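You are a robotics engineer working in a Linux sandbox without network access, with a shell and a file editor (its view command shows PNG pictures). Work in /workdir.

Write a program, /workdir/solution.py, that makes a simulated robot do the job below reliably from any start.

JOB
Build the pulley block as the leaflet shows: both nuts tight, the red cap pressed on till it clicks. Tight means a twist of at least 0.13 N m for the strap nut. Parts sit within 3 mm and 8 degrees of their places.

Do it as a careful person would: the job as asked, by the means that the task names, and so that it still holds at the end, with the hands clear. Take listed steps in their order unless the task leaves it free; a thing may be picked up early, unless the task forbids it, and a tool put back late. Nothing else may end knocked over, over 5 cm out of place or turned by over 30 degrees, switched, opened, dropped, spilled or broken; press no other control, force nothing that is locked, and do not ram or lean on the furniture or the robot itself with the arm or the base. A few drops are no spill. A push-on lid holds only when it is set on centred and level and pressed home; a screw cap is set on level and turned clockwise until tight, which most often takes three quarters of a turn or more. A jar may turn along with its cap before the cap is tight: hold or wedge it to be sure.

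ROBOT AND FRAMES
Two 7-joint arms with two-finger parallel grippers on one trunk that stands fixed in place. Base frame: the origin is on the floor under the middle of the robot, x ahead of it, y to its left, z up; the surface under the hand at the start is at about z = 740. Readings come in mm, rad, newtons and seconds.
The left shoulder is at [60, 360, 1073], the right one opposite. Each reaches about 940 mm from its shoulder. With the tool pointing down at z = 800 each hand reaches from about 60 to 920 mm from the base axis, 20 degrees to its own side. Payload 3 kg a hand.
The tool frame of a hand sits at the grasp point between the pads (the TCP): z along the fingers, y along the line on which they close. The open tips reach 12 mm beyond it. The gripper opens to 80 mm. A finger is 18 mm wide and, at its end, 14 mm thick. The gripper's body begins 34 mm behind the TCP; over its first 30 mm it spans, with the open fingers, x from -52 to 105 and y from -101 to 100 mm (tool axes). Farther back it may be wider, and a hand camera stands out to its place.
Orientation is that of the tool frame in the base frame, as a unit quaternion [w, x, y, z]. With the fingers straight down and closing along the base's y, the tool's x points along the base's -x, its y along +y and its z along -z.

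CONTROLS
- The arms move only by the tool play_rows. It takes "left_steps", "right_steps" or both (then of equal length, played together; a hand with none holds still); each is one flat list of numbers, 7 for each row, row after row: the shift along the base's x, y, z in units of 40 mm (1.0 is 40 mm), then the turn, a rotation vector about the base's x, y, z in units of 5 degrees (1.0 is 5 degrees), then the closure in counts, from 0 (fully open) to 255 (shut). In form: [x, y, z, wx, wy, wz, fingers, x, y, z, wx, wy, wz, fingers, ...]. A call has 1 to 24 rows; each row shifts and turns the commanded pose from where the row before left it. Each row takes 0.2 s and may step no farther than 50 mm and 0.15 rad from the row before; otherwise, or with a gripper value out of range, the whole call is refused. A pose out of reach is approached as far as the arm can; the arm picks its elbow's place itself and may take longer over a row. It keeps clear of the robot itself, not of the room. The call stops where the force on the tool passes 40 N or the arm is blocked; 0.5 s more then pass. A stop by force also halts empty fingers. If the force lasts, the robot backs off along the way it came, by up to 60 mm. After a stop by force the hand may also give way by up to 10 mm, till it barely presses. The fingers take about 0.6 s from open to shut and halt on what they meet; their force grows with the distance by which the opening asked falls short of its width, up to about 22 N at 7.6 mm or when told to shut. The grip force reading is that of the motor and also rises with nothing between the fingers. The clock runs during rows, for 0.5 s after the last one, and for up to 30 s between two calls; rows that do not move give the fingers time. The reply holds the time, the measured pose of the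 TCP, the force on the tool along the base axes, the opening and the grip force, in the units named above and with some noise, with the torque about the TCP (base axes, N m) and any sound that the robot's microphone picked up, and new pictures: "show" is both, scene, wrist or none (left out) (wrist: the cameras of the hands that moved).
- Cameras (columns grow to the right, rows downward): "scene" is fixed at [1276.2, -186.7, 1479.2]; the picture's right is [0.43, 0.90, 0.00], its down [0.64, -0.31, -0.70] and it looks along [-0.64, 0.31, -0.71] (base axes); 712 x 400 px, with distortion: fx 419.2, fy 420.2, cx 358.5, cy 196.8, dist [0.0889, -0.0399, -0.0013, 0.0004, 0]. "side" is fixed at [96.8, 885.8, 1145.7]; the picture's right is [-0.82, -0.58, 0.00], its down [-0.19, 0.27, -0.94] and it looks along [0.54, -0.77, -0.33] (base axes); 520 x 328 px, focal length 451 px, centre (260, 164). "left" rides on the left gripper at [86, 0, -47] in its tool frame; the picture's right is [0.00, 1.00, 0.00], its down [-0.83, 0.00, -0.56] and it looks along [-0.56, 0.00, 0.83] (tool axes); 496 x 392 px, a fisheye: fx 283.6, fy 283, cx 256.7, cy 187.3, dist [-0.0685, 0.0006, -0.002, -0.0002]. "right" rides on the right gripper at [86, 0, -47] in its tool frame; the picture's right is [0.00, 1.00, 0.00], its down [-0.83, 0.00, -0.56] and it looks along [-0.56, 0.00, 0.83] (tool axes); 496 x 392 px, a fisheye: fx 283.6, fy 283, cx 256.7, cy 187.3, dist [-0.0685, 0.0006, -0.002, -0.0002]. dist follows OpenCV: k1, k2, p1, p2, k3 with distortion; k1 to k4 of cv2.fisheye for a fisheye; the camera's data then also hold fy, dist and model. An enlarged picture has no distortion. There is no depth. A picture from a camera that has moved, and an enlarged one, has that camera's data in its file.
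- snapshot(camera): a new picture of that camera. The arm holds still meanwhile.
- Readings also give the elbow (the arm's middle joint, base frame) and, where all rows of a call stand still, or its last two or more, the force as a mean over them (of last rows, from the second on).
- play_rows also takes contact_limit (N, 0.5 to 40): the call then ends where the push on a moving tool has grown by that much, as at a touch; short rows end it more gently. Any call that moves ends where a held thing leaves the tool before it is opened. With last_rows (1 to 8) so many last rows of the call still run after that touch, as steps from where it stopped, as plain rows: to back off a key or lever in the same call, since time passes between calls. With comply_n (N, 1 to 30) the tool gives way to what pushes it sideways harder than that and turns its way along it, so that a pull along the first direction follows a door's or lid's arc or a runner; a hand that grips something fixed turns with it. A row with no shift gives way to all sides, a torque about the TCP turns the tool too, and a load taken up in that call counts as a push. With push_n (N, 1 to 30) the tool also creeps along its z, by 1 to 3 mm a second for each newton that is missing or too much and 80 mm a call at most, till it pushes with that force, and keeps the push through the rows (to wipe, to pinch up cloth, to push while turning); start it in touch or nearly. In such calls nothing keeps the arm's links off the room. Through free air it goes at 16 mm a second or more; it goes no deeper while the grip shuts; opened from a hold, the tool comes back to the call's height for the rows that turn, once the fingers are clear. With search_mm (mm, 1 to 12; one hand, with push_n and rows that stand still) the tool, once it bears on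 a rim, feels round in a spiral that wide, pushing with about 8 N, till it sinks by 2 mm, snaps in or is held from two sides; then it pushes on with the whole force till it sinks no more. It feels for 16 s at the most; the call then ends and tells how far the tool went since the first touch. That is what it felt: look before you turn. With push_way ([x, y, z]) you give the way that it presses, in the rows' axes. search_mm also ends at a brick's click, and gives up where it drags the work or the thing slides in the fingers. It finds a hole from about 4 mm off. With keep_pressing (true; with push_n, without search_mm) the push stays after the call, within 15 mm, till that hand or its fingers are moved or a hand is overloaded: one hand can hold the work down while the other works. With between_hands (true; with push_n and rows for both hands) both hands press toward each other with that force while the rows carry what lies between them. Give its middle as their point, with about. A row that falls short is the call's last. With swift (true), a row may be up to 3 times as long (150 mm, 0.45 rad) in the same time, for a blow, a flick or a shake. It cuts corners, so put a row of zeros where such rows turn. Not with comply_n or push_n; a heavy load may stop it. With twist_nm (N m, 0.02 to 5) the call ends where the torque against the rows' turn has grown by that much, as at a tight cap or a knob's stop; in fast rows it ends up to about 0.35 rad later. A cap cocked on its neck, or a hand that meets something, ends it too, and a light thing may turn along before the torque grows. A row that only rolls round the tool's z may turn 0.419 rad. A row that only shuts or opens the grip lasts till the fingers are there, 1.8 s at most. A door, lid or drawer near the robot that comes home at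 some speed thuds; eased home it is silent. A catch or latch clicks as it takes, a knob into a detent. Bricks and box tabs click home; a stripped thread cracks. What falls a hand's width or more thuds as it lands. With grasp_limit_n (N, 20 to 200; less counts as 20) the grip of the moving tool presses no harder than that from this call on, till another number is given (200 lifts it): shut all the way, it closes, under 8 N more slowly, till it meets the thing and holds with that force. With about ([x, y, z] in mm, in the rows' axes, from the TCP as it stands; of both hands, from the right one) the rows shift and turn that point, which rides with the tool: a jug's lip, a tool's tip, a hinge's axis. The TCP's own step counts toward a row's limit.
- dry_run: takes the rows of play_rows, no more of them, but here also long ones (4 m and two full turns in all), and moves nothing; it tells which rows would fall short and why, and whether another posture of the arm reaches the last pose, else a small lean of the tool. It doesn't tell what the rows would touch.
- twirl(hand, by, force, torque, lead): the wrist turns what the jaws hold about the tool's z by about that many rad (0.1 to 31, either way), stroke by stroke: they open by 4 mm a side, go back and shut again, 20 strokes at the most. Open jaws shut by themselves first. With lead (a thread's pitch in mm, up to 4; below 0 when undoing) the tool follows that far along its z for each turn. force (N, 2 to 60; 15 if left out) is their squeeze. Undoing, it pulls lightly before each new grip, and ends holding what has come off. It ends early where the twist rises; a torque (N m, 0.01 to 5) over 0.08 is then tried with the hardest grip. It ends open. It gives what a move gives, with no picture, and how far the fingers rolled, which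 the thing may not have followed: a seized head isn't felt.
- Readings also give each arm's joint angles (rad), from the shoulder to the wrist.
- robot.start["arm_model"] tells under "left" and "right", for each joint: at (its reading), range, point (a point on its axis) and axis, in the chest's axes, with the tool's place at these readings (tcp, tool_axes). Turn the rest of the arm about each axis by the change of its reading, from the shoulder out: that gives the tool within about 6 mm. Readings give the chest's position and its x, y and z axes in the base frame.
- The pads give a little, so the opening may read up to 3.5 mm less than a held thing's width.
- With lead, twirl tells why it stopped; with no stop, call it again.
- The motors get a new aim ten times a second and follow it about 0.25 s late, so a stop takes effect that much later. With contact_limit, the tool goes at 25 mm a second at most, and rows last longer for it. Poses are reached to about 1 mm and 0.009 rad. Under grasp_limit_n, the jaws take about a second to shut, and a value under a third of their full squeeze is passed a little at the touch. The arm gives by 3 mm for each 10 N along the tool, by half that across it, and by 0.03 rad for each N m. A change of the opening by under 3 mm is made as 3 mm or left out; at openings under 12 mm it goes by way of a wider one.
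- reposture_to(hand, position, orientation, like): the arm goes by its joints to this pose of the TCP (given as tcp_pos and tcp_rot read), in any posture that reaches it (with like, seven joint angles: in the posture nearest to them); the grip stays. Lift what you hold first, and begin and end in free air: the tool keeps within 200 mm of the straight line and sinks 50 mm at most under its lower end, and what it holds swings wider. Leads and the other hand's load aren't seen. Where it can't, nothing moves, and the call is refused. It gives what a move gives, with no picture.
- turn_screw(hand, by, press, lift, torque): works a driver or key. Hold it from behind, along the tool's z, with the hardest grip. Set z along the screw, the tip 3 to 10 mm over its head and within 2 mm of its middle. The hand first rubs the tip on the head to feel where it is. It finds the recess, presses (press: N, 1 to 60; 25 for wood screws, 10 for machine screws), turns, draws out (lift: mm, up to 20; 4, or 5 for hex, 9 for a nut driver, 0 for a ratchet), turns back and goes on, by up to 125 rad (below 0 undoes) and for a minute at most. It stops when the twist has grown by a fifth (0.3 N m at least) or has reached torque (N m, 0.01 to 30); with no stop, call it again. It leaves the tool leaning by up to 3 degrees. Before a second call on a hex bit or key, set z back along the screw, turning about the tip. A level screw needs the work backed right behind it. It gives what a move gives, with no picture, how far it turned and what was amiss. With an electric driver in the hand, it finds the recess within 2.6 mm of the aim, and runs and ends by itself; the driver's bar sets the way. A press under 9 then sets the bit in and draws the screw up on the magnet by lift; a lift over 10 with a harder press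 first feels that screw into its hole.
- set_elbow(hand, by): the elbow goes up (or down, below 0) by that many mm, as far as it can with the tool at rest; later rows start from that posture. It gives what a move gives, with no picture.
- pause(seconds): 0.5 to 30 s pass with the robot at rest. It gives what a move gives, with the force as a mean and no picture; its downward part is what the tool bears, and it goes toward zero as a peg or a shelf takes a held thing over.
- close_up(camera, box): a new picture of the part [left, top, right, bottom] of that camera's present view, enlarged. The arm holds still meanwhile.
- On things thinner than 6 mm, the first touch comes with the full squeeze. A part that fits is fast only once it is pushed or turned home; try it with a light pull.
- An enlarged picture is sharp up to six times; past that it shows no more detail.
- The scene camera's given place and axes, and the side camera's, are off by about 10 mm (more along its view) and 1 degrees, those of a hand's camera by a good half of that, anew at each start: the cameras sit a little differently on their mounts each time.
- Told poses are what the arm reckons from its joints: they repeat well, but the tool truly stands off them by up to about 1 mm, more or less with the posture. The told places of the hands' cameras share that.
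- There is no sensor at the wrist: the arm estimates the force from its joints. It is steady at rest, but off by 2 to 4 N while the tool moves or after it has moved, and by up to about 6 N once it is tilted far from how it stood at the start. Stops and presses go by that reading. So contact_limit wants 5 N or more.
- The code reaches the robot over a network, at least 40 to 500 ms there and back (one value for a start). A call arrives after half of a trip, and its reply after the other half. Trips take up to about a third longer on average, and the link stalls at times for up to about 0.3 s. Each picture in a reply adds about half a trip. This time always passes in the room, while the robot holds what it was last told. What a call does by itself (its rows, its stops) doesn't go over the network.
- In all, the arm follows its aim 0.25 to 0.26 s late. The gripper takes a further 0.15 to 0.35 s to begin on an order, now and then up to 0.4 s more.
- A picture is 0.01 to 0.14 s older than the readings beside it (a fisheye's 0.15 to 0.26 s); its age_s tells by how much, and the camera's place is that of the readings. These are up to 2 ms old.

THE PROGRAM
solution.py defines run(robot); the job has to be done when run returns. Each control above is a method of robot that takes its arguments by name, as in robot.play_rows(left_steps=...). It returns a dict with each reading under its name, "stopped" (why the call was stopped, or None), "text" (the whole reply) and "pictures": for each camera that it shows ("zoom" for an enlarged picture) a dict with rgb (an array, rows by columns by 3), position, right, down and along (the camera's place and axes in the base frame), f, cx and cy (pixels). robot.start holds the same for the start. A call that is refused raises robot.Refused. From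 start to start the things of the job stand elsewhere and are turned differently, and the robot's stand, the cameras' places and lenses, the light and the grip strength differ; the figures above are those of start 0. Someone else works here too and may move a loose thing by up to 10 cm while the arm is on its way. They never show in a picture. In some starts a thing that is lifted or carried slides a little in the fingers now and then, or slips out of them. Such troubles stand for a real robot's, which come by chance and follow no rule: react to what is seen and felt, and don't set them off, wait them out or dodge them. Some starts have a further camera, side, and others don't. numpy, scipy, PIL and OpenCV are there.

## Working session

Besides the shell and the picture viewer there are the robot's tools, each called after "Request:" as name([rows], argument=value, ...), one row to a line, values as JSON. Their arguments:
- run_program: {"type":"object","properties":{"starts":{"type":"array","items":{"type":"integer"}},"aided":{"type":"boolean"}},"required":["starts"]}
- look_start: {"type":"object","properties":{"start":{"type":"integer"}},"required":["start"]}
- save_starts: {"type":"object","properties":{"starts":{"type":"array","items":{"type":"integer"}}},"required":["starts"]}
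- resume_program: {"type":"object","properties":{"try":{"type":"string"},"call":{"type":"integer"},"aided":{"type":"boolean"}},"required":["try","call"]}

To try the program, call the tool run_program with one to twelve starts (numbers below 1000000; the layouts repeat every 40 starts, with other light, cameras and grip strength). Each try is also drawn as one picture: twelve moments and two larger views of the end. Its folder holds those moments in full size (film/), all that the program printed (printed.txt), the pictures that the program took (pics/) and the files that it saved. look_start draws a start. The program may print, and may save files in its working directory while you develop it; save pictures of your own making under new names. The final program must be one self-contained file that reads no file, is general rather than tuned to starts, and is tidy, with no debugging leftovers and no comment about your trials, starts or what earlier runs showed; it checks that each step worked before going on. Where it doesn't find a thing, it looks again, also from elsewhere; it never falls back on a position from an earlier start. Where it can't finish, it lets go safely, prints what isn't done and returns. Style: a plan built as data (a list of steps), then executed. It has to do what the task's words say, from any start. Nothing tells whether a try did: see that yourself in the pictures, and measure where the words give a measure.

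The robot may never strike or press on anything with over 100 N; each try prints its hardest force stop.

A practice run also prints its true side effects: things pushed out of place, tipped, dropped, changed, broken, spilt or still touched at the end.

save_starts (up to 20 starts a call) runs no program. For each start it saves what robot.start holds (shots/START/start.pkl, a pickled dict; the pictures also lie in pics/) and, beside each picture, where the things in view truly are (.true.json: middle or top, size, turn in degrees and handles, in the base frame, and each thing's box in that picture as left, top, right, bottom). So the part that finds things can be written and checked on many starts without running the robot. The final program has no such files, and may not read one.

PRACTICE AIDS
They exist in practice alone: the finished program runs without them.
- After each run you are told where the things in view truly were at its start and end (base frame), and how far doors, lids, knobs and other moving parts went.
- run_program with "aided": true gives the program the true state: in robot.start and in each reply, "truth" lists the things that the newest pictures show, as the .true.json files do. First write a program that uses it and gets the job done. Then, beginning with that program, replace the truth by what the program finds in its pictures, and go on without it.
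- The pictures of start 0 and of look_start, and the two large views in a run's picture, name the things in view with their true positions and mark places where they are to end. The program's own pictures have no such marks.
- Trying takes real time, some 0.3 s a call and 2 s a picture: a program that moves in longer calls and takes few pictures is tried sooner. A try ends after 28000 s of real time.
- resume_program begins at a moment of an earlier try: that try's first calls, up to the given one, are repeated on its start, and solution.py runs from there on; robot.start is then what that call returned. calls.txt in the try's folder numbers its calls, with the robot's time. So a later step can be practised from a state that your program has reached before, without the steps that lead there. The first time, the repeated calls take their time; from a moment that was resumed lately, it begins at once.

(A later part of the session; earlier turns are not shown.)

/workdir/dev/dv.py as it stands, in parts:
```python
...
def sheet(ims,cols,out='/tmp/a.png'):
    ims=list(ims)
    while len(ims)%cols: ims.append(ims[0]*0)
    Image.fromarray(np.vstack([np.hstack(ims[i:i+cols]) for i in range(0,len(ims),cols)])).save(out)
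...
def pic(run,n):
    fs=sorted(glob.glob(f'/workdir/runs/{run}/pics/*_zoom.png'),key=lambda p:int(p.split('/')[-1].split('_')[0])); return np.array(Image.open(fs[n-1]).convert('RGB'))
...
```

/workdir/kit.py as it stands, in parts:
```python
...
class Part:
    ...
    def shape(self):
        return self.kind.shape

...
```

```bash
cd /workdir; cat dev/odd.sh; for r in runs/039_*; do echo "== $r"; awk '/STEP 16/,0' $r/trace.txt | grep -E "SEAT|twirl|HEARD|PLATES \[" | sed -E 's/^ *[0-9]+ +[0-9.]+ +//; s/twirl . \{.by.: ([0-9.]+).*tcp \[[^ ]+ [^ ]+ ([0-9.]+)\].* w [0-9.]+ (STOP:.{0,22})?.*rolled (.*)/tw z\2 \3 r\4/; s/play_rows.*HEARD:/H:/; s/SEAT //; s/ +/ /g' | tr '\n' ';' | cut -c1-900; echo; done
```

```text
#!/bin/bash
# unusual events of runs
for d in runs/$1_start*; do echo "== $d"; grep -n "SHOVE\|LOST\|FAILED\|NO MOVE\|NOT THERE\|LEAD HOME\|SET ASIDE\|bring False\|passed its limit\|left the tool\|OUT OF REACH\|reposture\|blocked\|block searched\|Traceback" $d/trace.txt | sed "s/{[^}]*}//; s/; the commanded.*//; s/(the readings.*//" | awk '{$1=$1};1' | cut -c1-${2:-130} | head -${3:-14}; done
== runs/039_start62
tw z855.9 r6.301 ;tw z852.7 r18.675 ;tw z850.8 STOP:the twist at the wrist r13.265 ;tw z850.0 r9.39 ;tw z850.3 STOP:the twist at the wrist r0.035 ;tw z850.5 STOP:the twist at the wrist r0.017 ;PLATES [0.0 -1.3 -0.3] -5.9;nut [-0.7 1.1 2.2] tilt 0.4 yaw 0.5;tw z852.9 r6.301 ;tw z850.3 r18.5 ;tw z848.2 STOP:the twist at the wrist r13.334 ;tw z848.5 STOP:the twist at the wrist r3.037 ;tw z848.4 STOP:the twist at the wrist r0.017 ;PLATES [-0.6 -2.4 0.0] -6.2;nut [1.1 0.2 1.6] tilt 0.5 yaw -1.1;washer [0.5 -0.1 0.8] tilt 0.9 yaw -0.4;H:snap ;cap [-0.0 0.1 0.3] tilt 0.5 yaw 0.2;PLATES [0.2 -2.2 -0.2] -6.0;small eye [0.4 0.1 0.4] tilt 1.6 yaw -0.1;large eye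 [-1.2 0.3 0.1] tilt 1.8 yaw 0.0;PLATES [0.4 -2.5 -0.6] -6.0;PLATES [0.0 -1.1 -0.1] -0.6;

== runs/039_start66
tw z854.3 r6.301 ;tw z852.8 r18.675 ;tw z852.0 STOP:the twist at the wrist r12.636 ;tw z852.5 STOP:the twist at the wrist r0.035 ;PLATES [-0.0 -1.2 -0.6] -4.3;nut [-1.2 1.7 3.3] tilt 0.8 yaw -0.2;tw z853.6 r6.301 ;tw z851.6 r18.675 ;tw z849.8 STOP:the twist at the wrist r13.439 ;tw z849.8 STOP:the twist at the wrist r0.646 ;PLATES [-0.5 -1.6 -0.1] -6.4;nut [0.5 0.3 2.0] tilt 0.2 yaw -0.8;washer [-0.6 -0.2 1.1] tilt 0.8 yaw 0.5;H:snap ;cap [-0.0 0.1 1.2] tilt 0.3 yaw -0.2;PLATES [-0.8 -1.0 -0.2] -6.0;small eye [-1.8 0.2 1.5] tilt 2.9 yaw 0.8;large eye [-0.4 1.2 -0.3] tilt 2.9 yaw -2.3;PLATES [-0.8 -1.5 -0.5] -6.1;PLATES [1.1 -0.9 -0.6] -0.2;

== runs/039_start72
tw z853.9 r6.301 ;tw z851.1 r18.675 ;tw z848.1 STOP:the twist at the wrist r13.422 ;tw z848.2 STOP:the twist at the wrist r0.035 ;PLATES [-1.6 -0.4 -0.4] -5.4;nut [-0.7 0.2 2.2] tilt 1.0 yaw 1.5;tw z852.9 r6.301 ;tw z850.9 r18.5 ;tw z849.8 STOP:the twist at the wrist r13.317 ;tw z849.8 STOP:the twist at the wrist r0.035 ;PLATES [-1.5 -0.8 -0.1] -6.1;nut [0.2 -0.3 2.0] tilt 0.7 yaw -0.8;washer [0.8 0.1 0.5] tilt 0.3 yaw 0.8;H:snap ;cap [-0.0 -0.1 1.0] tilt 0.6 yaw -0.1;PLATES [-0.4 -1.3 0.4] -6.0;small eye [-0.8 -0.9 -0.9] tilt 2.1 yaw -0.2;large eye [-0.6 0.4 0.6] tilt 1.9 yaw 0.8;PLATES [-0.5 -1.3 0.3] -5.9;PLATES [0.5 -0.7 0.2] -0.2;

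== runs/039_start73
tw z853.6 r6.301 ;tw z850.9 r18.5 ;tw z849.3 STOP:the twist at the wrist r13.317 ;tw z849.5 STOP:the twist at the wrist r0.035 ;PLATES [-0.2 -0.7 -0.2] -4.3;nut [-0.3 1.0 2.5] tilt 0.4 yaw 0.4;tw z855.8 r6.301 ;tw z852.8 r18.675 ;tw z850.6 STOP:the twist at the wrist r13.317 ;tw z850.6 STOP:the twist at the wrist r0.035 ;PLATES [0.0 0.1 -0.4] -5.4;nut [-0.2 0.3 2.9] tilt 0.5 yaw -0.2;washer [0.7 0.1 1.3] tilt 0.4 yaw 0.7;H:snap ;cap [0.2 -0.3 1.0] tilt 0.3 yaw -1.3;PLATES [0.1 0.0 -0.2] -5.1;small eye [-0.8 -0.2 0.3] tilt 0.3 yaw 0.6;large eye [0.1 0.3 0.7] tilt 1.3 yaw 1.3;PLATES [0.3 -0.1 -0.1] -5.0;PLATES [-0.2 -0.2 -0.3] -0.1;

== runs/039_start74
tw z854.9 r6.301 ;tw z851.8 r18.5 ;tw z849.6 STOP:the twist at the wrist r13.317 ;tw z850.2 STOP:the twist at the wrist r0.035 ;PLATES [0.2 -1.3 -1.1] -5.6;nut [-0.7 1.2 3.2] tilt 0.4 yaw 2.1;tw z854.0 r6.301 ;tw z851.4 r18.675 ;tw z848.7 STOP:the twist at the wrist r13.317 ;tw z848.7 STOP:the twist at the wrist r0.035 ;PLATES [0.7 -1.4 -0.2] -5.8;nut [-0.1 0.9 2.5] tilt 1.3 yaw -0.1;washer [-0.5 -0.8 1.1] tilt 0.3 yaw -0.3;H:snap ;cap [-0.1 -0.4 1.2] tilt 0.4 yaw 0.8;PLATES [0.2 -0.4 -0.0] -5.6;small eye [-0.2 -0.1 0.7] tilt 1.1 yaw 1.0;large eye [-0.6 -0.4 1.0] tilt 2.0 yaw 1.2;PLATES [-0.2 -0.4 -0.5] -5.4;PLATES [-0.2 -1.1 -0.1] -0.1;

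== runs/039_start75
tw z854.4 r6.301 ;tw z851.4 r18.5 ;tw z849.8 STOP:the twist at the wrist r13.439 ;tw z850.3 STOP:the twist at the wrist r3.648 ;tw z850.5 STOP:the twist at the wrist r2.356 ;tw z850.6 STOP:the twist at the wrist r0.017 ;PLATES [-0.1 -1.4 0.1] -5.8;nut [-0.3 0.8 2.0] tilt 0.4 yaw 0.0;tw z854.0 r6.301 ;tw z851.5 r18.675 ;tw z850.4 STOP:the twist at the wrist r12.636 ;tw z850.4 STOP:the twist at the wrist r0.035 ;PLATES [-0.0 -1.8 -0.2] -6.1;nut [0.5 -0.1 3.0] tilt 2.0 yaw 0.5;washer [-0.1 0.1 0.4] tilt 0.5 yaw -0.1;H:snap ;cap [0.2 0.2 0.6] tilt 0.4 yaw -0.5;PLATES [0.7 -1.1 -0.1] -5.8;small eye [0.1 0.5 0.3] tilt 0.4 yaw 1.2;large eye [-1.2 0.0 0.8] tilt 4.5 yaw 2.2;PLATES [0.5 -1.2 0.3] -5.7;PLATES [-0.4 -0.6 -0.1] -0.3;

== runs/039_start77
H:thud ;tw z853.9 r6.301 ;tw z851.4 r18.5 ;tw z849.5 STOP:the twist at the wrist r13.317 ;tw z849.4 STOP:the twist at the wrist r0.035 ;PLATES [-0.5 -1.4 -0.6] -3.9;nut [-0.9 1.5 2.5] tilt 0.5 yaw 0.1;tw z856.9 r6.301 ;tw z853.8 r18.675 ;tw z851.6 STOP:the twist at the wrist r13.875 ;tw z851.6 STOP:the twist at the wrist r0.035 ;PLATES [0.0 -0.9 -0.0] -6.4;nut [0.5 -0.1 1.5] tilt 1.0 yaw -1.2;washer [0.1 -0.4 0.8] tilt 0.6 yaw 0.8;H:snap ;cap [-0.1 0.0 0.7] tilt 0.6 yaw 1.6;PLATES [0.2 -1.8 -0.6] -6.4;small eye [-0.2 -0.0 -0.5] tilt 3.3 yaw -0.6;large eye [-0.7 0.1 1.3] tilt 1.3 yaw 1.4;PLATES [-0.0 -1.6 -0.6] -6.4;PLATES [0.2 -0.5 -0.4] -0.3;

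== runs/039_start78
tw z856.1 r6.301 ;tw z853.1 r18.326 ;tw z850.7 STOP:the twist at the wrist r13.317 ;tw z851.7 STOP:the twist at the wrist r0.035 ;PLATES [-0.4 -2.0 -0.0] -4.8;nut [-0.6 0.5 2.3] tilt 0.3 yaw 0.8;tw z856.2 r6.301 ;tw z853.4 r18.5 ;tw z851.9 STOP:the twist at the wrist r13.439 ;tw z852.0 STOP:the twist at the wrist r9.512 ;tw z852.1 STOP:the twist at the wrist r0.855 ;PLATES [-0.1 -2.5 -0.0] -5.5;nut [0.6 0.6 2.7] tilt 1.9 yaw 0.3;washer [0.0 0.3 1.1] tilt 0.4 yaw 0.3;H:snap ;cap [0.4 -0.3 1.0] tilt 0.5 yaw -0.8;PLATES [-0.5 -1.9 0.4] -5.4;small eye [0.5 -0.7 0.4] tilt 3.0 yaw -1.1;large eye [-1.2 -0.0 0.8] tilt 1.9 yaw 0.7;PLATES [-0.5 -1.8 0.8] -5.3;PLATES [0.1 -0.6 0.4] -0.4;

== runs/039_start79
tw z852.8 r6.301 ;tw z849.3 r18.5 ;tw z847.0 STOP:the twist at the wrist r13.771 ;tw z847.2 STOP:the twist at the wrist r0.035 ;PLATES [0.4 -1.0 0.0] -5.8;nut [-0.9 2.1 2.0] tilt 1.0 yaw 0.4;tw z852.8 r6.301 ;tw z849.2 r18.675 ;tw z847.7 STOP:the twist at the wrist r12.636 ;tw z847.8 STOP:the twist at the wrist r0.017 ;PLATES [0.5 -0.4 -0.3] -6.6;nut [0.2 -0.0 1.9] tilt 1.3 yaw -1.5;washer [0.3 0.2 0.8] tilt 0.6 yaw -0.4;H:snap ;cap [0.4 -0.4 0.5] tilt 0.3 yaw 1.0;PLATES [0.3 -0.2 -0.5] -6.4;small eye [-0.1 1.4 0.8] tilt 0.0 yaw 0.5;large eye [-1.1 1.9 -0.0] tilt 4.6 yaw 0.9;PLATES [0.3 -0.5 -0.7] -6.5;PLATES [-0.6 -0.0 -0.2] -0.1;

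== runs/039_start90
tw z853.2 r6.301 ;tw z850.8 r18.675 ;tw z848.8 STOP:the twist at the wrist r13.317 ;tw z849.2 STOP:the twist at the wrist r0.017 ;PLATES [0.1 -0.3 -0.2] -3.1;nut [-1.0 1.7 2.0] tilt 0.2 yaw 0.1;tw z853.2 r6.283 ;tw z851.7 r15.533 ;tw z848.9 r15.708 ;tw z848.8 STOP:the twist at the wrist r0.192 ;tw z848.9 STOP:the twist at the wrist r0.035 ;PLATES [0.5 -0.8 -0.8] -5.4;nut [0.3 0.8 2.2] tilt 0.6 yaw 0.9;washer [0.6 0.2 1.2] tilt 0.3 yaw -0.8;H:snap ;cap [-0.2 0.4 1.1] tilt 0.5 yaw 0.4;PLATES [0.8 -0.8 -0.0] -4.8;small eye [-0.9 -1.1 -1.2] tilt 1.7 yaw -0.3;large eye [-0.6 -0.8 -0.6] tilt 1.4 yaw 1.5;PLATES [0.9 -1.4 -1.2] -5.0;PLATES [0.7 -0.2 -0.9] -0.4;

== runs/039_start92
tw z853.3 r6.301 ;tw z851.0 r18.675 ;tw z849.7 STOP:the twist at the wrist r13.317 ;tw z850.1 STOP:the twist at the wrist r3.176 ;tw z850.1 STOP:the twist at the wrist r0.017 ;PLATES [-0.3 -0.8 0.7] -5.9;nut [-0.1 0.5 1.1] tilt 0.8 yaw -0.5;tw z851.7 r6.301 ;tw z849.7 r18.326 ;tw z847.4 STOP:the twist at the wrist r13.317 ;tw z847.3 STOP:the twist at the wrist r0.035 ;PLATES [0.1 -0.2 -0.9] -5.6;nut [0.2 0.3 2.3] tilt 0.9 yaw 0.1;washer [0.5 -0.2 1.5] tilt 0.1 yaw -0.4;H:snap ;cap [-0.0 -0.0 0.9] tilt 0.3 yaw -1.0;PLATES [0.5 -1.6 -0.5] -5.2;small eye [0.6 0.2 -0.3] tilt 0.5 yaw -0.4;large eye [-0.9 -0.2 1.1] tilt 1.6 yaw 0.1;PLATES [0.4 -0.9 -0.5] -5.1;PLATES [-0.1 -1.3 0.0] -0.5;

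== runs/039_start94
tw z854.5 r6.283 ;tw z853.0 r15.708 ;tw z851.0 r15.708 ;tw z851.3 STOP:the twist at the wrist r0.035 ;tw z851.1 STOP:the twist at the wrist r0.035 ;PLATES [-0.4 -0.8 -0.1] -3.3;nut [-0.5 1.2 2.5] tilt 0.3 yaw -0.8;tw z854.2 r6.301 ;tw z852.0 r18.675 ;tw z850.3 STOP:the twist at the wrist r13.334 ;tw z849.7 STOP:the twist at the wrist r3.299 ;tw z849.5 STOP:the twist at the wrist r0.035 ;PLATES [0.2 -0.8 -0.3] -5.5;nut [0.1 0.7 2.4] tilt 0.7 yaw 1.2;washer [-0.0 0.0 1.1] tilt 0.4 yaw 0.3;H:snap ;cap [0.1 -0.1 1.4] tilt 0.2 yaw 0.5;PLATES [-1.3 -0.7 -0.1] -5.2;small eye [-0.0 0.2 1.1] tilt 1.8 yaw -0.7;large eye [-2.0 0.8 0.0] tilt 6.1 yaw 3.1;PLATES [-1.3 -0.8 -0.1] -5.3;PLATES [0.0 0.8 0.1] -0.2;
```

```bash
cd /workdir && dev/odd.sh 039 130 14
```

```text
== runs/039_start62
408: 555 1372.3 LEAD HOME cheek
== runs/039_start66
6: 55 104.1 reposture_to l tcp [540.1 520.6 1020.0] F [0.1 0.4 -1.2] w 79.9
101: 127 266.4 LEAD HOME sheave
347: 519 1027.9 LOST in examine [590 -64 757]
348: 522 1036.4 block searched; missing cpu 201 []
455: 648 1634.8 LEAD HOME cheek
== runs/039_start72
410: 555 1305.8 LEAD HOME cheek
== runs/039_start73
4: 69 108.1 reposture_to l tcp [539.6 519.9 1019.7] F [-0.7 -0.2 0.3] w 80.0
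137: 208 380.1 NOT THERE
138: 208 380.1 take sheave r (478 296 762 y105 p0 r0)->(615 0 812 y74 p0 r0) drop 18 cost 2 sh 1.2 st 698 w 65.3 g 0 FAILED
141: 210 382.5 LOST in examine [478 296 756]
253: 368 675.5 reposture_to l tcp [539.3 519.3 1020.2] F [-1.2 -0.8 0.0] w 26.0
400: 559 1316.0 LEAD HOME cheek
== runs/039_start74
345: 447 815.9 reposture_to l tcp [539.7 519.3 1020.2] F [-0.9 -0.1 0.5] w 31.5
438: 561 1318.3 LEAD HOME cheek
== runs/039_start75
91: 93 202.1 play_rows r tcp [609.7 -122.4 821.0] F [0.4 -0.2 -0.5] w 0.0 STOP:stopped in row 15 (right hand): the held thing left
92: 93 202.1 LOST in check_hold [610 -122 810]
94: 97 208.6 block searched; missing cpu 142 []
273: 371 718.0 play_rows l tcp [770.0 30.7 887.8] F [0.3 0.2 0.3] w 0.0 STOP:stopped in row 15 (left hand): the held thing left th
274: 371 718.0 LOST in check_hold [770 31 881]
275: 374 725.5 block searched; missing cpu 199 [('spacer', '[736 -5 816]', '0.59 t90')]
278: 376 739.4 LOST in examine [736 -5 816]
442: 582 1465.5 LEAD HOME cheek
== runs/039_start77
4: 69 121.1 reposture_to l tcp [540.2 520.5 1020.1] F [-0.6 0.2 0.0] w 79.9
86: 147 313.0 NOT THERE
87: 147 313.0 take spacer l (674 345 763 y-45 p0 r0)->(614 43 811 y-74 p0 r0) drop 38 cost 4 sh 1.2 st 536 w 27.0 g 0 FAILED
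90: 149 315.8 LOST in examine [674 345 757]
181: 286 581.9 play_rows l tcp [566.5 -162.6 814.1] F [0.3 0.7 0.1] w 0.0 STOP:stopped in row 4 (left hand): the held thing left t
182: 286 581.9 LOST in check_hold [585 -156 802]
305: 463 929.3 play_rows r tcp [645.1 -17.3 890.4] F [-0.3 -0.3 -0.4] w 0.0 STOP:stopped in row 16 (right hand): the held thing le
306: 463 929.3 LOST in check_hold [644 -17 881]
307: 465 931.6 block searched; missing cpu 161 []
309: 469 964.7 block searched; missing cpu 185 []
362: 536 1296.9 reposture_to r tcp [541.0 -520.9 1020.2] F [-0.9 1.2 0.1] w 29.7
433: 614 1596.1 LEAD HOME cheek
== runs/039_start78
113: 134 262.3 NOT THERE
114: 134 262.3 take spacer l (707 337 763 y-45 p0 r0)->(713 42 813 y-74 p0 r0) drop 38 cost 4 sh 1.2 st 569 w 26.7 g 0 FAILED
117: 136 264.7 LOST in examine [708 337 757]
406: 524 1316.7 LEAD HOME cheek
== runs/039_start79
338: 438 1057.4 take nut r (853 -298 758 y-173 p-12 r0)->(587 -129 767 y59 p-5 r0) drop -0 cost 57 RELAY sh 1.0 st 679 w 31.9 g 0 
348: 448 1078.2 take nut r (853 -298 758 y-173 p-12 r0)->(587 -129 767 y59 p-5 r0) drop -0 cost 63 RELAY sh 1.0 st 679 w 31.9 g 0 
358: 459 1103.7 take nut r (850 -298 757 y6 p6 r0)->(542 -122 766 y150 p6 r0) drop 0 cost 52 RELAY sh 1.0 st 694 w 32.2 g 0 FAILED
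368: 467 1124.6 take nut r (853 -298 758 y-173 p-12 r0)->(587 -129 767 y59 p-5 r0) drop 0 cost 69 RELAY sh 1.0 st 679 w 31.9 g 0 F
477: 609 1557.1 LEAD HOME cheek
== runs/039_start90
235: 305 506.8 play_rows l tcp [768.3 228.5 845.6] F [1.6 -0.7 0.2] w 0.0 STOP:stopped in row 13 (left hand): the held thing left 
236: 305 506.8 LOST in check_hold [768 229 839]
237: 307 509.6 block searched; missing cpu 174 []
318: 436 714.9 LEAD HOME small eye
402: 535 1203.7 NOT THERE
403: 535 1203.7 take cap r (767 -99 763 y59 p0 r0)->(715 96 847 y84 p0 r0) drop 0 cost 2 sh 1.0 st 673 w 28.1 g 0 FAILED
406: 537 1205.7 LOST in examine [767 -100 756]
443: 571 1254.3 LEAD HOME cheek
== runs/039_start92
435: 582 1330.3 LEAD HOME cheek
== runs/039_start94
6: 53 105.4 reposture_to l tcp [541.0 519.8 1020.9] F [0.5 -0.8 -0.2] w 80.0
71: 80 184.7 reposture_to r tcp [539.8 -520.1 1020.3] F [0.4 -1.7 1.1] w 80.0
98: 123 276.2 NOT THERE
99: 123 276.2 take sheave r (451 283 763 y105 p0 r0)->(565 0 812 y75 p0 r0) drop 40 cost 4 sh 1.2 st 673 w 65.3 g 0 FAILED
102: 125 279.0 LOST in examine [452 283 756]
433: 582 1506.9 LEAD HOME cheek
```

```bash
cd /workdir && cat > dev/ends.py <<'E'
import sys,glob,os
from dv import *
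ims=[]
for d in sorted(glob.glob(f'/workdir/runs/{sys.argv[1]}_start*'),key=lambda d:int(d.split('start')[1])):
    im=pic(os.path.basename(d),0)[::-1,::-1]; h,w=im.shape[:2]; s=min(h,w)
    im=cv2.resize(np.ascontiguousarray(im[(h-s)//2:(h+s)//2,(w-s)//2:(w+s)//2]),(360,360),interpolation=cv2.INTER_AREA)
    cv2.putText(im,d.split('_')[-1],(4,18),0,0.6,(255,255,0),1,cv2.LINE_AA); ims.append(im)
sheet(ims,4)
E
./py dev/ends.py 039; sed -n '325,395p' runs/039_start79/trace.txt | sed "s/{[^}]*}//; s/; the commanded.*//" | cut -c1-210; grep -h twirl runs/039_start62/trace.txt | cut -c1-330 | sed -n 3,6p
```

```text
 427 1034.3     twirl r  tcp [667.1 -6.2 847.2] F [0.1 -1.7 0.8] w 31.9 STOP:the twist at the wrist rose to the torque asked for  rolled 0.035 
 429 1037.1      fit plates PLATES pic 125 sup 0.65 d [0.5 -1.0 0.0] rot [-0.0 0.1 2.2]
 429 1037.1   PLATES [0.4 -1.0 0.0] -5.8
 431 1039.9      fit inspect nut pic 126 sup 0.71 d [-2.3 -0.8 2.0] rot [0.7 -0.7 0.4]
 431 1039.9      fit inspect nut pic 126 sup 0.29 d [0.2 0.2 -0.6] rot [-1.4 0.8 -0.0]
 431 1039.9   SEAT nut [-0.9 2.1 2.0] tilt 1.0 yaw 0.4
 431 1039.9 STEP 17 nut cpu 185 real 5126
 434 1048.9      fit examine nut pic 127 sup 0.68 d [1.1 0.1 2.3] rot [0.5 -0.4 0.3]
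 434 1048.9      fit examine nut pic 127 sup 0.26 d [-0.5 0.2 -2.0] rot [0.8 -2.2 -1.0]
 434 1048.9      fit examine nut pic 127 sup 0.68 d [1.1 0.1 4.5] rot [-4.9 89.5 5.6]
 434 1048.9      fit examine nut pic 127 sup 0.26 d [-0.5 0.1 -2.0] rot [0.8 -2.3 -0.9]
 437 1054.6      fit there nut pic 128 sup 0.58 d [0.3 -0.0 0.8] rot [-1.4 0.1 -0.2]
 438 1057.4     play_rows r  tcp [854.0 -298.9 771.4] F [-0.8 -2.0 -0.1] w 31.9 STOP:stopped in row 5 (right hand): the force on the tool changed by as much as was asked
 438 1057.4   take nut r (853 -298 758 y-173 p-12 r0)->(587 -129 767 y59 p-5 r0) drop -0 cost 57 RELAY sh 1.0 st 679 w 31.9 g 0 FAILED
 440 1062.2      fit examine nut pic 129 sup 0.69 d [0.9 -0.0 2.4] rot [0.4 -0.4 0.0]
 440 1062.2      fit examine nut pic 129 sup 0.27 d [-0.5 0.2 -2.0] rot [0.7 -2.1 -1.1]
 440 1062.2      fit examine nut pic 129 sup 0.69 d [0.9 -0.0 4.8] rot [-5.1 89.5 5.5]
 440 1062.2      fit examine nut pic 129 sup 0.27 d [-0.5 0.2 -1.9] rot [0.7 -2.2 -1.0]
 442 1066.4      fit examine nut pic 130 sup 0.70 d [0.7 0.1 2.2] rot [0.4 -0.3 -0.1]
 442 1066.4      fit examine nut pic 130 sup 0.26 d [-0.3 0.2 -1.5] rot [0.7 -2.2 -0.9]
 442 1066.4      fit examine nut pic 130 sup 0.70 d [0.7 0.1 4.5] rot [-4.9 89.6 5.6]
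 442 1066.4      fit examine nut pic 130 sup 0.26 d [-0.3 0.2 -1.5] rot [0.7 -2.1 -0.9]
 448 1078.2     play_rows r  tcp [853.5 -298.4 769.3] F [-0.9 -0.3 2.1] w 31.9 STOP:stopped in row 6 (right hand): the force on the tool changed by as much as was asked
 448 1078.2   take nut r (853 -298 758 y-173 p-12 r0)->(587 -129 767 y59 p-5 r0) drop -0 cost 63 RELAY sh 1.0 st 679 w 31.9 g 0 FAILED
 450 1083.0      fit examine nut pic 131 sup 0.70 d [0.7 0.0 2.2] rot [0.5 -0.2 -0.0]
 450 1083.0      fit examine nut pic 131 sup 0.27 d [-0.5 0.2 -2.3] rot [0.7 -2.3 -1.1]
 450 1083.0      fit examine nut pic 131 sup 0.70 d [0.7 0.0 4.7] rot [-4.8 89.6 5.7]
 450 1083.0      fit examine nut pic 131 sup 0.27 d [-0.6 0.2 -2.3] rot [0.8 -2.3 -1.1]
 453 1092.3      fit examine nut pic 132 sup 0.76 d [-0.8 -0.0 0.5] rot [1.7 0.9 -0.1]
 453 1092.3      fit examine nut pic 132 sup 0.33 d [-0.4 0.0 0.8] rot [-0.3 0.1 0.4]
 453 1092.3      fit examine nut pic 132 sup 0.76 d [-0.8 -0.0 2.9] rot [-3.6 90.6 6.7]
 453 1092.3      fit examine nut pic 132 sup 0.33 d [-0.4 0.0 0.8] rot [-0.3 0.3 0.3]
 459 1103.7     play_rows r  tcp [851.3 -298.8 762.2] F [-1.7 -1.5 0.5] w 32.2 STOP:stopped in row 7 (right hand): the force on the tool changed by as much as was asked
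 459 1103.7   take nut r (850 -298 757 y6 p6 r0)->(542 -122 766 y150 p6 r0) drop 0 cost 52 RELAY sh 1.0 st 694 w 32.2 g 0 FAILED
 461 1106.3      fit examine nut pic 133 sup 0.78 d [-0.8 -0.1 0.8] rot [2.9 1.0 -0.1]
 461 1106.3      fit examine nut pic 133 sup 0.36 d [-0.5 -0.0 0.9] rot [-0.1 -0.3 0.4]
 461 1106.3      fit examine nut pic 133 sup 0.77 d [-0.8 -0.1 3.1] rot [-3.6 90.7 6.8]
 461 1106.3      fit examine nut pic 133 sup 0.35 d [-0.4 -0.0 0.8] rot [-0.7 -0.4 0.1]
 464 1116.3      fit examine nut pic 134 sup 0.69 d [1.5 -0.1 2.0] rot [0.5 -0.2 -0.1]
 464 1116.3      fit examine nut pic 134 sup 0.26 d [-0.6 0.2 -2.5] rot [0.6 -2.6 -1.0]
 464 1116.3      fit examine nut pic 134 sup 0.69 d [1.5 -0.1 4.4] rot [-4.8 89.7 5.6]
 464 1116.3      fit examine nut pic 134 sup 0.27 d [-0.6 0.2 -2.5] rot [0.6 -2.6 -1.2]
 467 1124.6     play_rows r  tcp [853.3 -298.9 766.6] F [-3.1 -2.2 -0.3] w 31.9 STOP:stopped in row 6 (right hand): the force on the tool changed by as much as was asked
 467 1124.6   take nut r (853 -298 758 y-173 p-12 r0)->(587 -129 767 y59 p-5 r0) drop 0 cost 69 RELAY sh 1.0 st 679 w 31.9 g 0 FAILED
 469 1129.4      fit examine nut pic 135 sup 0.68 d [0.7 0.2 2.1] rot [0.4 -0.3 0.1]
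 469 1129.4      fit examine nut pic 135 sup 0.26 d [-0.7 0.2 -2.9] rot [0.9 -2.2 -1.1]
 469 1129.4      fit examine nut pic 135 sup 0.69 d [0.7 0.2 4.5] rot [-4.7 89.6 5.5]
 469 1129.4      fit examine nut pic 135 sup 0.27 d [-0.8 0.2 -2.9] rot [0.9 -2.1 -1.1]
 472 1142.3      fit examine nut pic 136 sup 0.61 d [-0.4 0.1 0.7] rot [-0.2 0.4 0.2]
 472 1142.3      fit examine nut pic 136 sup 0.47 d [-0.3 2.5 -1.4] rot [-0.4 -0.0 -1.3]
 472 1142.3      fit examine nut pic 136 sup 0.60 d [-0.3 -0.0 2.7] rot [-5.7 89.6 4.8]
 472 1142.3      fit examine nut pic 136 sup 0.46 d [-0.4 2.6 -1.0] rot [-0.5 0.7 -1.3]
 475 1151.4      fit examine nut pic 137 sup 0.71 d [-0.9 -0.6 1.4] rot [0.7 -0.1 -0.0]
 475 1151.4      fit examine nut pic 137 sup 0.47 d [-0.4 -1.3 4.9] rot [1.1 -1.6 -0.9]
 475 1151.4      fit examine nut pic 137 sup 0.70 d [-0.9 -0.6 3.8] rot [-5.3 89.7 4.9]
 475 1151.4      fit examine nut pic 137 sup 0.48 d [-0.5 -1.4 5.0] rot [-0.4 -1.7 -1.0]
 482 1169.4     play_rows r  tcp [847.1 -295.8 764.4] F [-0.5 -0.9 1.8] w 26.1    
 483 1170.9      shut to 16.5
 483 1170.9   take nut r (847 -295 763 y-83 p-15 r0)->(586 -130 771 y59 p0 r0) drop 0 cost 78 RELAY grip w17 c8 a0 sh 0.5 st 713 w 16.5 g 38 
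 486 1182.2     play_rows r  tcp [586.2 -130.6 772.6] F [-1.3 0.4 2.2] w 16.5 STOP:stopped in row 6 (right hand): the force on the tool changed by as much as was asked
 489 1189.5      fit examine nut pic 138 sup 0.57 d [1.2 2.7 1.5] rot [0.3 3.4 0.6]
 489 1189.5      fit examine nut pic 138 sup 0.35 d [-1.1 -2.4 0.7] rot [-0.5 -2.0 1.3]
 489 1189.5      fit examine nut pic 138 sup 0.60 d [1.2 2.8 3.5] rot [-107.6 30.0 114.3]
 489 1189.5      fit examine nut pic 138 sup 0.35 d [-1.0 -2.5 0.9] rot [-2.0 -1.2 1.4]
 491 1194.9      fit examine nut pic 139 sup 0.62 d [1.4 2.4 0.9] rot [0.6 -0.2 0.6]
 491 1194.9      fit examine nut pic 139 sup 0.28 d [-1.5 -2.9 -0.4] rot [0.3 1.2 0.6]
 491 1194.9      fit examine nut pic 139 sup 0.62 d [1.4 2.4 3.2] rot [-110.6 28.4 110.5]
 491 1194.9      fit examine nut pic 139 sup 0.40 d [-0.3 -2.0 5.4] rot [1.3 1.5 0.6]
 494 1202.2      fit there nut pic 140 sup 0.62 d [-0.4 -0.2 0.1] rot [-0.4 0.8 0.4]
 495 1205.3     play_rows r  tcp [583.5 -117.4 765.2] F [-2.4 0.7 0.1] w 30.4    
 496 1206.8      shut to 19.7
 453  932.6     twirl r {'by': 20, 'force': 15, 'torque': 0.2, 'lead': 1.0} tcp [667.4 -6.1 850.8] F [-0.1 1.8 0.0] w 32.5 STOP:the twist at the wrist rose to the torque asked for  rolled 13.265 
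 454  998.5     twirl r {'by': 20, 'force': 15, 'torque': 0.2, 'lead': 1.0} tcp [668.2 -7.1 850.0] F [-0.4 0.7 0.6] w 33.0   rolled 9.39 
 455 1010.3     twirl r {'by': 20, 'force': 15, 'torque': 0.2, 'lead': 1.0} tcp [669.1 -6.9 850.3] F [-0.2 0.3 -0.3] w 31.9 STOP:the twist at the wrist rose to the torque asked for  rolled 0.035 
 456 1021.8     twirl r {'by': 6.3, 'force': 15, 'torque': 0.2, 'lead': 1.0} tcp [669.3 -6.8 850.5] F [0.3 1.9 -1.4] w 31.9 STOP:the twist at the wrist rose to the torque asked for  rolled 0.017 
```

View /tmp/a.png

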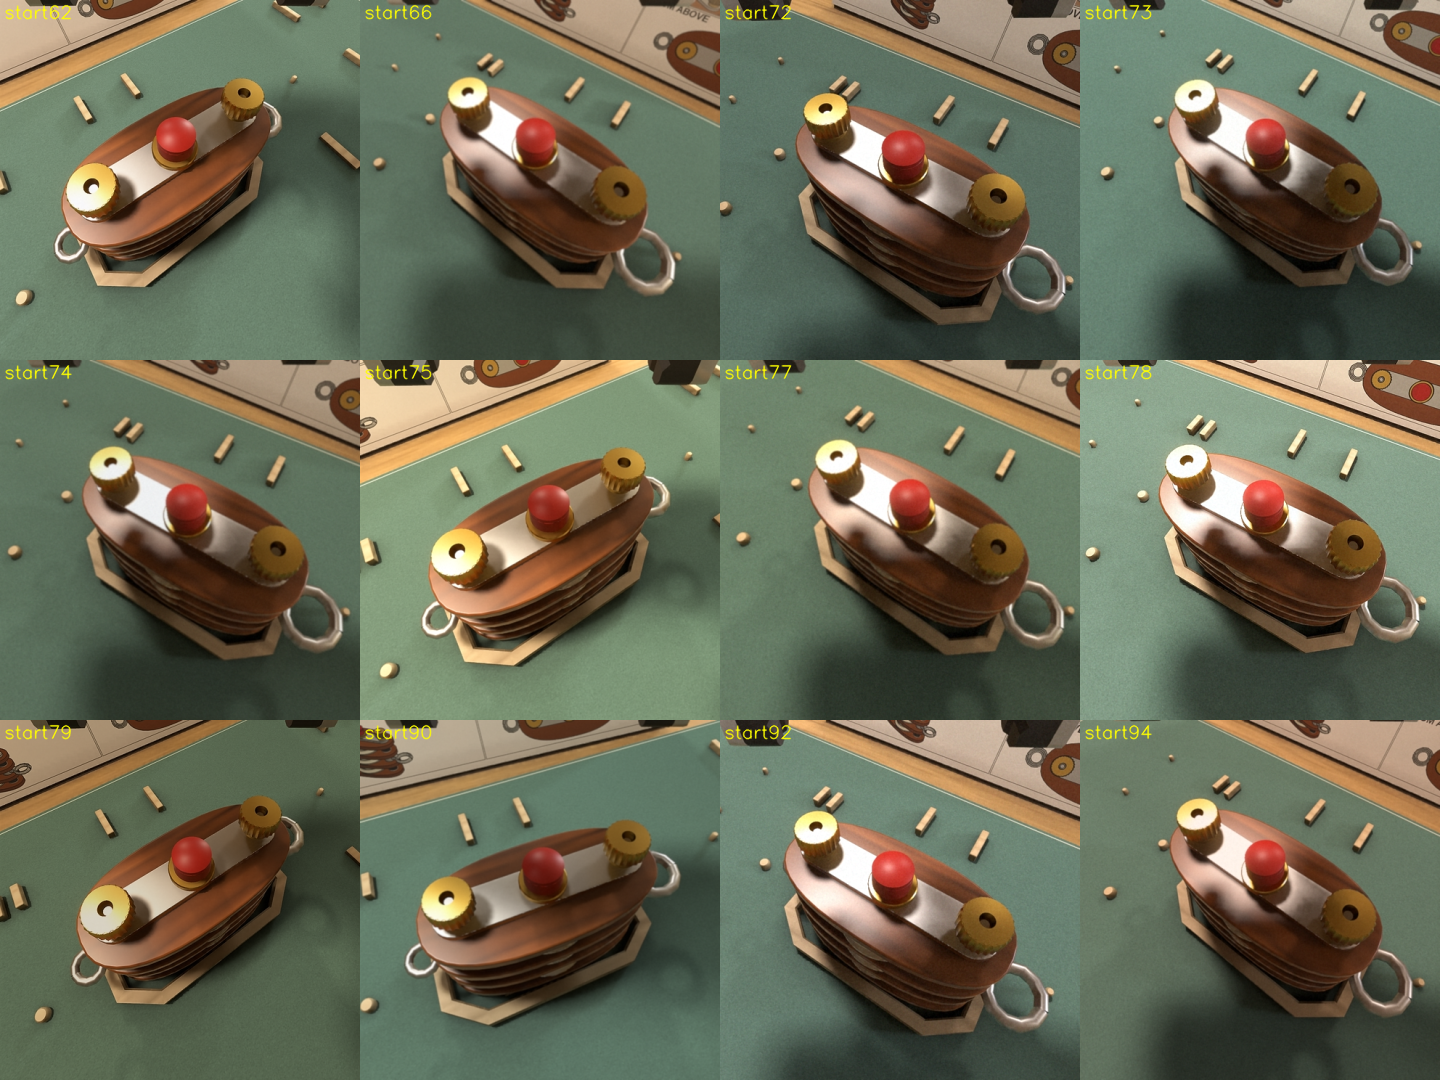

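```bash
cd /workdir && cat > /tmp/t.py <<'E'
from dv import *
run='039_start79'
ims=[cv2.resize(np.ascontiguousarray(pic(run,n)[::-1,::-1]),(400,360)) for n in (127,128,132,133,136,137)]
sheet(ims,3)
E
./py /tmp/t.py; grep -h "contact_limit" runs/03[69]_*/trace.txt | grep -c .; grep -B0 -A1 "contact_limit.*changed by" runs/03[69]_*/trace.txt | grep -v "^--" | sed "s/{[^}]*}//; s/the force on.*//; s/runs.//; s/.trace.txt//" | cut -c1-170 | head -70; sed -n '437,440p' runs/039_start79/calls.txt | cut -c1-400
```

```text
1274
036_start57: 144  254.3     play_rows l  tcp [664.3 93.4 857.1] F [-1.1 -1.2 -1.4] w 17.2 STOP:stopped in row 3 (left hand): 
036_start57- 148  260.8     play_rows l  tcp [665.4 92.8 812.0] F [-0.6 0.7 -1.0] w 17.2    
036_start57: 424  716.0     play_rows r  tcp [666.2 93.8 854.2] F [-2.6 0.3 0.1] w 20.0 STOP:stopped in row 5 (right hand): 
036_start57- 424  716.0   bring True bottom 87.7 lat [0.2 0.2]
036_start57: 448  913.3     play_rows r  tcp [661.8 6.4 855.5] F [-0.3 0.2 2.3] w 20.8 STOP:stopped in row 5 (right hand): 
036_start57- 448  913.3   bring True bottom 88.0 lat [0.0 -0.8]
036_start57: 499 1147.9     play_rows l  tcp [664.3 50.5 850.8] F [1.4 0.2 -0.8] w 17.6 STOP:stopped in row 4 (left hand): 
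036_start57- 499 1147.9   bring True bottom 87.9 lat [-0.2 0.4]
036_start58: 185  326.4     play_rows r  tcp [614.9 -47.8 860.3] F [1.5 0.1 -0.5] w 57.7 STOP:stopped in row 3 (right hand): 
036_start58: 189  331.0     play_rows r  tcp [615.6 -48.8 860.0] F [1.8 0.2 -0.9] w 57.7 STOP:stopped in row 3 (right hand): 
036_start58: 191  333.3     play_rows r  tcp [614.1 -48.7 859.6] F [0.5 0.5 0.5] w 57.7 STOP:stopped in row 3 (right hand): 
036_start58: 194  336.7     play_rows r  tcp [614.7 -47.4 859.6] F [-0.3 0.0 -1.2] w 57.7 STOP:stopped in row 3 (right hand): 
036_start58- 199  344.5     play_rows r  tcp [614.3 -49.8 814.8] F [1.5 -0.2 -1.4] w 57.7    
036_start58: 351  617.1     play_rows l  tcp [614.5 -49.6 831.3] F [1.9 -1.0 -2.9] w 55.1 STOP:stopped in row 10 (left hand): 
036_start58: 355  621.5     play_rows l  tcp [615.6 -50.0 831.8] F [1.9 -0.4 -3.0] w 55.1 STOP:stopped in row 2 (left hand): 
036_start58: 360  627.1     play_rows l  tcp [614.6 -49.8 831.2] F [1.3 -0.7 -1.5] w 55.1 STOP:stopped in row 3 (left hand): 
036_start58- 365  633.3     play_rows l  tcp [614.5 -48.6 817.9] F [1.2 -1.8 -1.1] w 55.1    
036_start58: 524  922.5     play_rows l  tcp [615.6 -5.4 855.0] F [-1.8 0.0 -0.1] w 20.7 STOP:stopped in row 5 (left hand): 
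036_start58- 524  922.5   bring True bottom 87.9 lat [0.6 0.5]
036_start58: 563 1161.0     play_rows r  tcp [612.6 -94.4 862.5] F [0.7 -0.1 -0.5] w 20.0 STOP:stopped in row 4 (right hand): 
036_start58: 568 1166.8     play_rows r  tcp [613.5 -94.7 857.0] F [-0.3 -1.9 -0.9] w 20.0 STOP:stopped in row 4 (right hand): 
036_start58- 568 1166.8   bring True bottom 88.1 lat [1.2 -1.2]
036_start58: 608 1398.2     play_rows l  tcp [615.6 -51.0 850.9] F [-0.3 -1.9 -0.9] w 17.8 STOP:stopped in row 5 (left hand): 
036_start58- 608 1398.2   bring True bottom 88.5 lat [0.2 0.4]
036_start59: 344  701.6     play_rows l  tcp [616.6 98.3 832.7] F [-1.0 0.4 0.6] w 53.8 STOP:stopped in row 9 (left hand): 
036_start59: 349  708.2     play_rows l  tcp [616.9 99.1 832.8] F [-1.0 0.5 -0.2] w 53.8 STOP:stopped in row 3 (left hand): 
036_start59: 352  712.3     play_rows l  tcp [615.0 98.8 832.1] F [-1.1 1.2 -0.1] w 53.8 STOP:stopped in row 3 (left hand): 
036_start59: 357  718.9     play_rows l  tcp [615.2 99.2 832.6] F [-1.7 0.6 0.0] w 53.8 STOP:stopped in row 3 (left hand): 
036_start59: 362  725.3     play_rows l  tcp [615.7 98.2 832.6] F [-0.6 0.6 -1.0] w 53.8 STOP:stopped in row 3 (left hand): 
036_start59- 365  729.0      fit load sheave pic 104 sup 0.73 d [0.1 0.1 -0.0] rot [26.2 6.9 0.0]
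036_start59: 372  740.5     play_rows l  tcp [616.6 99.2 832.9] F [-0.5 -0.5 0.1] w 53.8 STOP:stopped in row 10 (left hand): 
036_start59: 375  744.5     play_rows l  tcp [616.8 98.8 832.7] F [-0.9 0.3 -0.8] w 53.8 STOP:stopped in row 3 (left hand): 
036_start59: 380  751.2     play_rows l  tcp [614.7 99.1 832.7] F [-0.6 0.1 0.2] w 53.8 STOP:stopped in row 3 (left hand): 
036_start59: 384  756.4     play_rows l  tcp [616.5 100.2 832.7] F [-0.6 -0.2 -0.8] w 53.8 STOP:stopped in row 3 (left hand): 
036_start59: 389  763.1     play_rows l  tcp [616.4 98.2 832.6] F [-0.9 0.0 0.3] w 53.8 STOP:stopped in row 3 (left hand): 
036_start59- 392  766.8      fit load sheave pic 106 sup 0.70 d [-0.1 0.2 0.1] rot [26.1 7.0 -0.0]
036_start59: 484  952.6     play_rows r  tcp [615.6 79.2 838.9] F [0.1 1.5 0.8] w 21.4 STOP:stopped in row 7 (right hand): 
036_start59- 484  952.6   bring True bottom 77.5 lat [0.3 0.0]
036_start59: 502  988.4     play_rows r  tcp [615.4 143.1 858.1] F [0.2 -0.6 0.4] w 20.0 STOP:stopped in row 5 (right hand): 
036_start59- 502  988.4   bring True bottom 88.0 lat [0.4 -0.6]
036_start59: 524 1199.4     play_rows l  tcp [542.0 7.3 771.2] F [0.4 0.3 0.9] w 19.8 STOP:stopped in row 6 (left hand): 
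036_start59- 528 1210.1      fit examine nut pic 141 sup 0.71 d [1.2 -2.9 2.9] rot [-0.2 0.2 0.6]
036_start59: 539 1228.5     play_rows r  tcp [611.5 55.5 858.0] F [-1.5 2.6 1.5] w 20.0 STOP:stopped in row 5 (right hand): 
036_start59- 539 1228.5   bring True bottom 88.2 lat [0.1 -0.1]
036_start60: 330  679.4     play_rows l  tcp [665.2 -1.6 832.8] F [-2.0 -0.9 -0.7] w 54.4 STOP:stopped in row 10 (left hand): 
036_start60- 332  682.8     play_rows l  tcp [665.2 -0.3 817.5] F [0.7 -1.1 -1.1] w 55.0    
036_start60: 434  888.9     play_rows r  tcp [664.8 42.1 857.1] F [1.5 1.4 1.8] w 19.7 STOP:stopped in row 5 (right hand): 
036_start60- 434  888.9   bring True bottom 87.3 lat [0.4 0.1]
036_start60: 460 1102.8     play_rows l  tcp [661.2 -42.8 858.2] F [-2.1 -1.0 1.2] w 21.0 STOP:stopped in row 5 (left hand): 
036_start60- 460 1102.8   bring True bottom 87.2 lat [-0.0 0.1]
036_start61: 427  819.5     play_rows r  tcp [543.3 -179.5 767.6] F [-1.3 -0.8 0.9] w 20.6 STOP:stopped in row 6 (right hand): 
036_start61- 431  829.9      fit examine nut pic 124 sup 0.65 d [-0.4 2.1 2.3] rot [0.4 -0.7 -1.1]
036_start61: 442  849.6     play_rows l  tcp [665.3 43.6 854.4] F [-0.3 0.4 0.4] w 19.7 STOP:stopped in row 5 (left hand): 
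036_start61- 442  849.6   bring True bottom 87.8 lat [0.1 0.5]
036_start61: 466 1070.7     play_rows r  tcp [564.0 -12.8 770.6] F [0.9 0.3 -1.2] w 21.0 STOP:stopped in row 6 (right hand): 
036_start61- 469 1074.5      fit examine nut pic 134 sup 0.74 d [-0.6 -0.3 2.6] rot [-0.2 0.1 -0.3]
036_start61: 483 1096.8     play_rows r  tcp [661.8 -46.5 857.5] F [0.5 -0.1 -0.2] w 21.0 STOP:stopped in row 5 (right hand): 
036_start61- 483 1096.8   bring True bottom 87.9 lat [-0.1 -1.0]
036_start61: 502 1295.9     play_rows l  tcp [659.7 153.5 762.4] F [0.4 -1.0 2.4] w 32.0 STOP:stopped in row 7 (left hand): 
036_start61- 503 1297.1      shut to 22.1
036_start61: 587 1473.8     play_rows l  tcp [665.6 -0.4 850.4] F [0.0 0.1 2.3] w 17.8 STOP:stopped in row 4 (left hand): 
036_start61- 587 1473.8   bring True bottom 87.8 lat [0.2 0.3]
036_start63: 403  707.8     play_rows r  tcp [564.7 -93.0 818.3] F [-1.0 -1.8 1.3] w 17.1 STOP:stopped in row 12 (right hand): 
036_start63- 403  707.8   bring True bottom 55.7 lat [0.1 0.7]
036_start63: 455  789.8     play_rows r  tcp [566.2 -6.3 854.2] F [-2.2 -0.2 2.2] w 20.8 STOP:stopped in row 5 (right hand): 
036_start63- 455  789.8   bring True bottom 87.8 lat [0.5 -0.5]
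036_start63: 510 1093.0     play_rows r  tcp [489.6 -139.7 770.5] F [-1.9 -1.1 1.0] w 19.8 STOP:stopped in row 6 (right hand): 
036_start63- 513 1096.7      fit examine nut pic 152 sup 0.74 d [-1.0 -0.2 2.5] rot [-0.1 0.4 -1.4]
036_start63: 524 1112.6     play_rows r  tcp [562.6 -94.0 860.5] F [-0.8 -1.2 1.1] w 19.8 STOP:stopped in row 4 (right hand): 
036_start63: 529 1117.8     play_rows r  tcp [564.3 -94.0 861.7] F [-0.3 -1.3 0.1] w 19.8 STOP:stopped in row 2 (right hand): 
437 1055.0 s close_up
438 1057.4 s play_rows
439 1062.2 s play_rows
440 1062.6 s close_up
```

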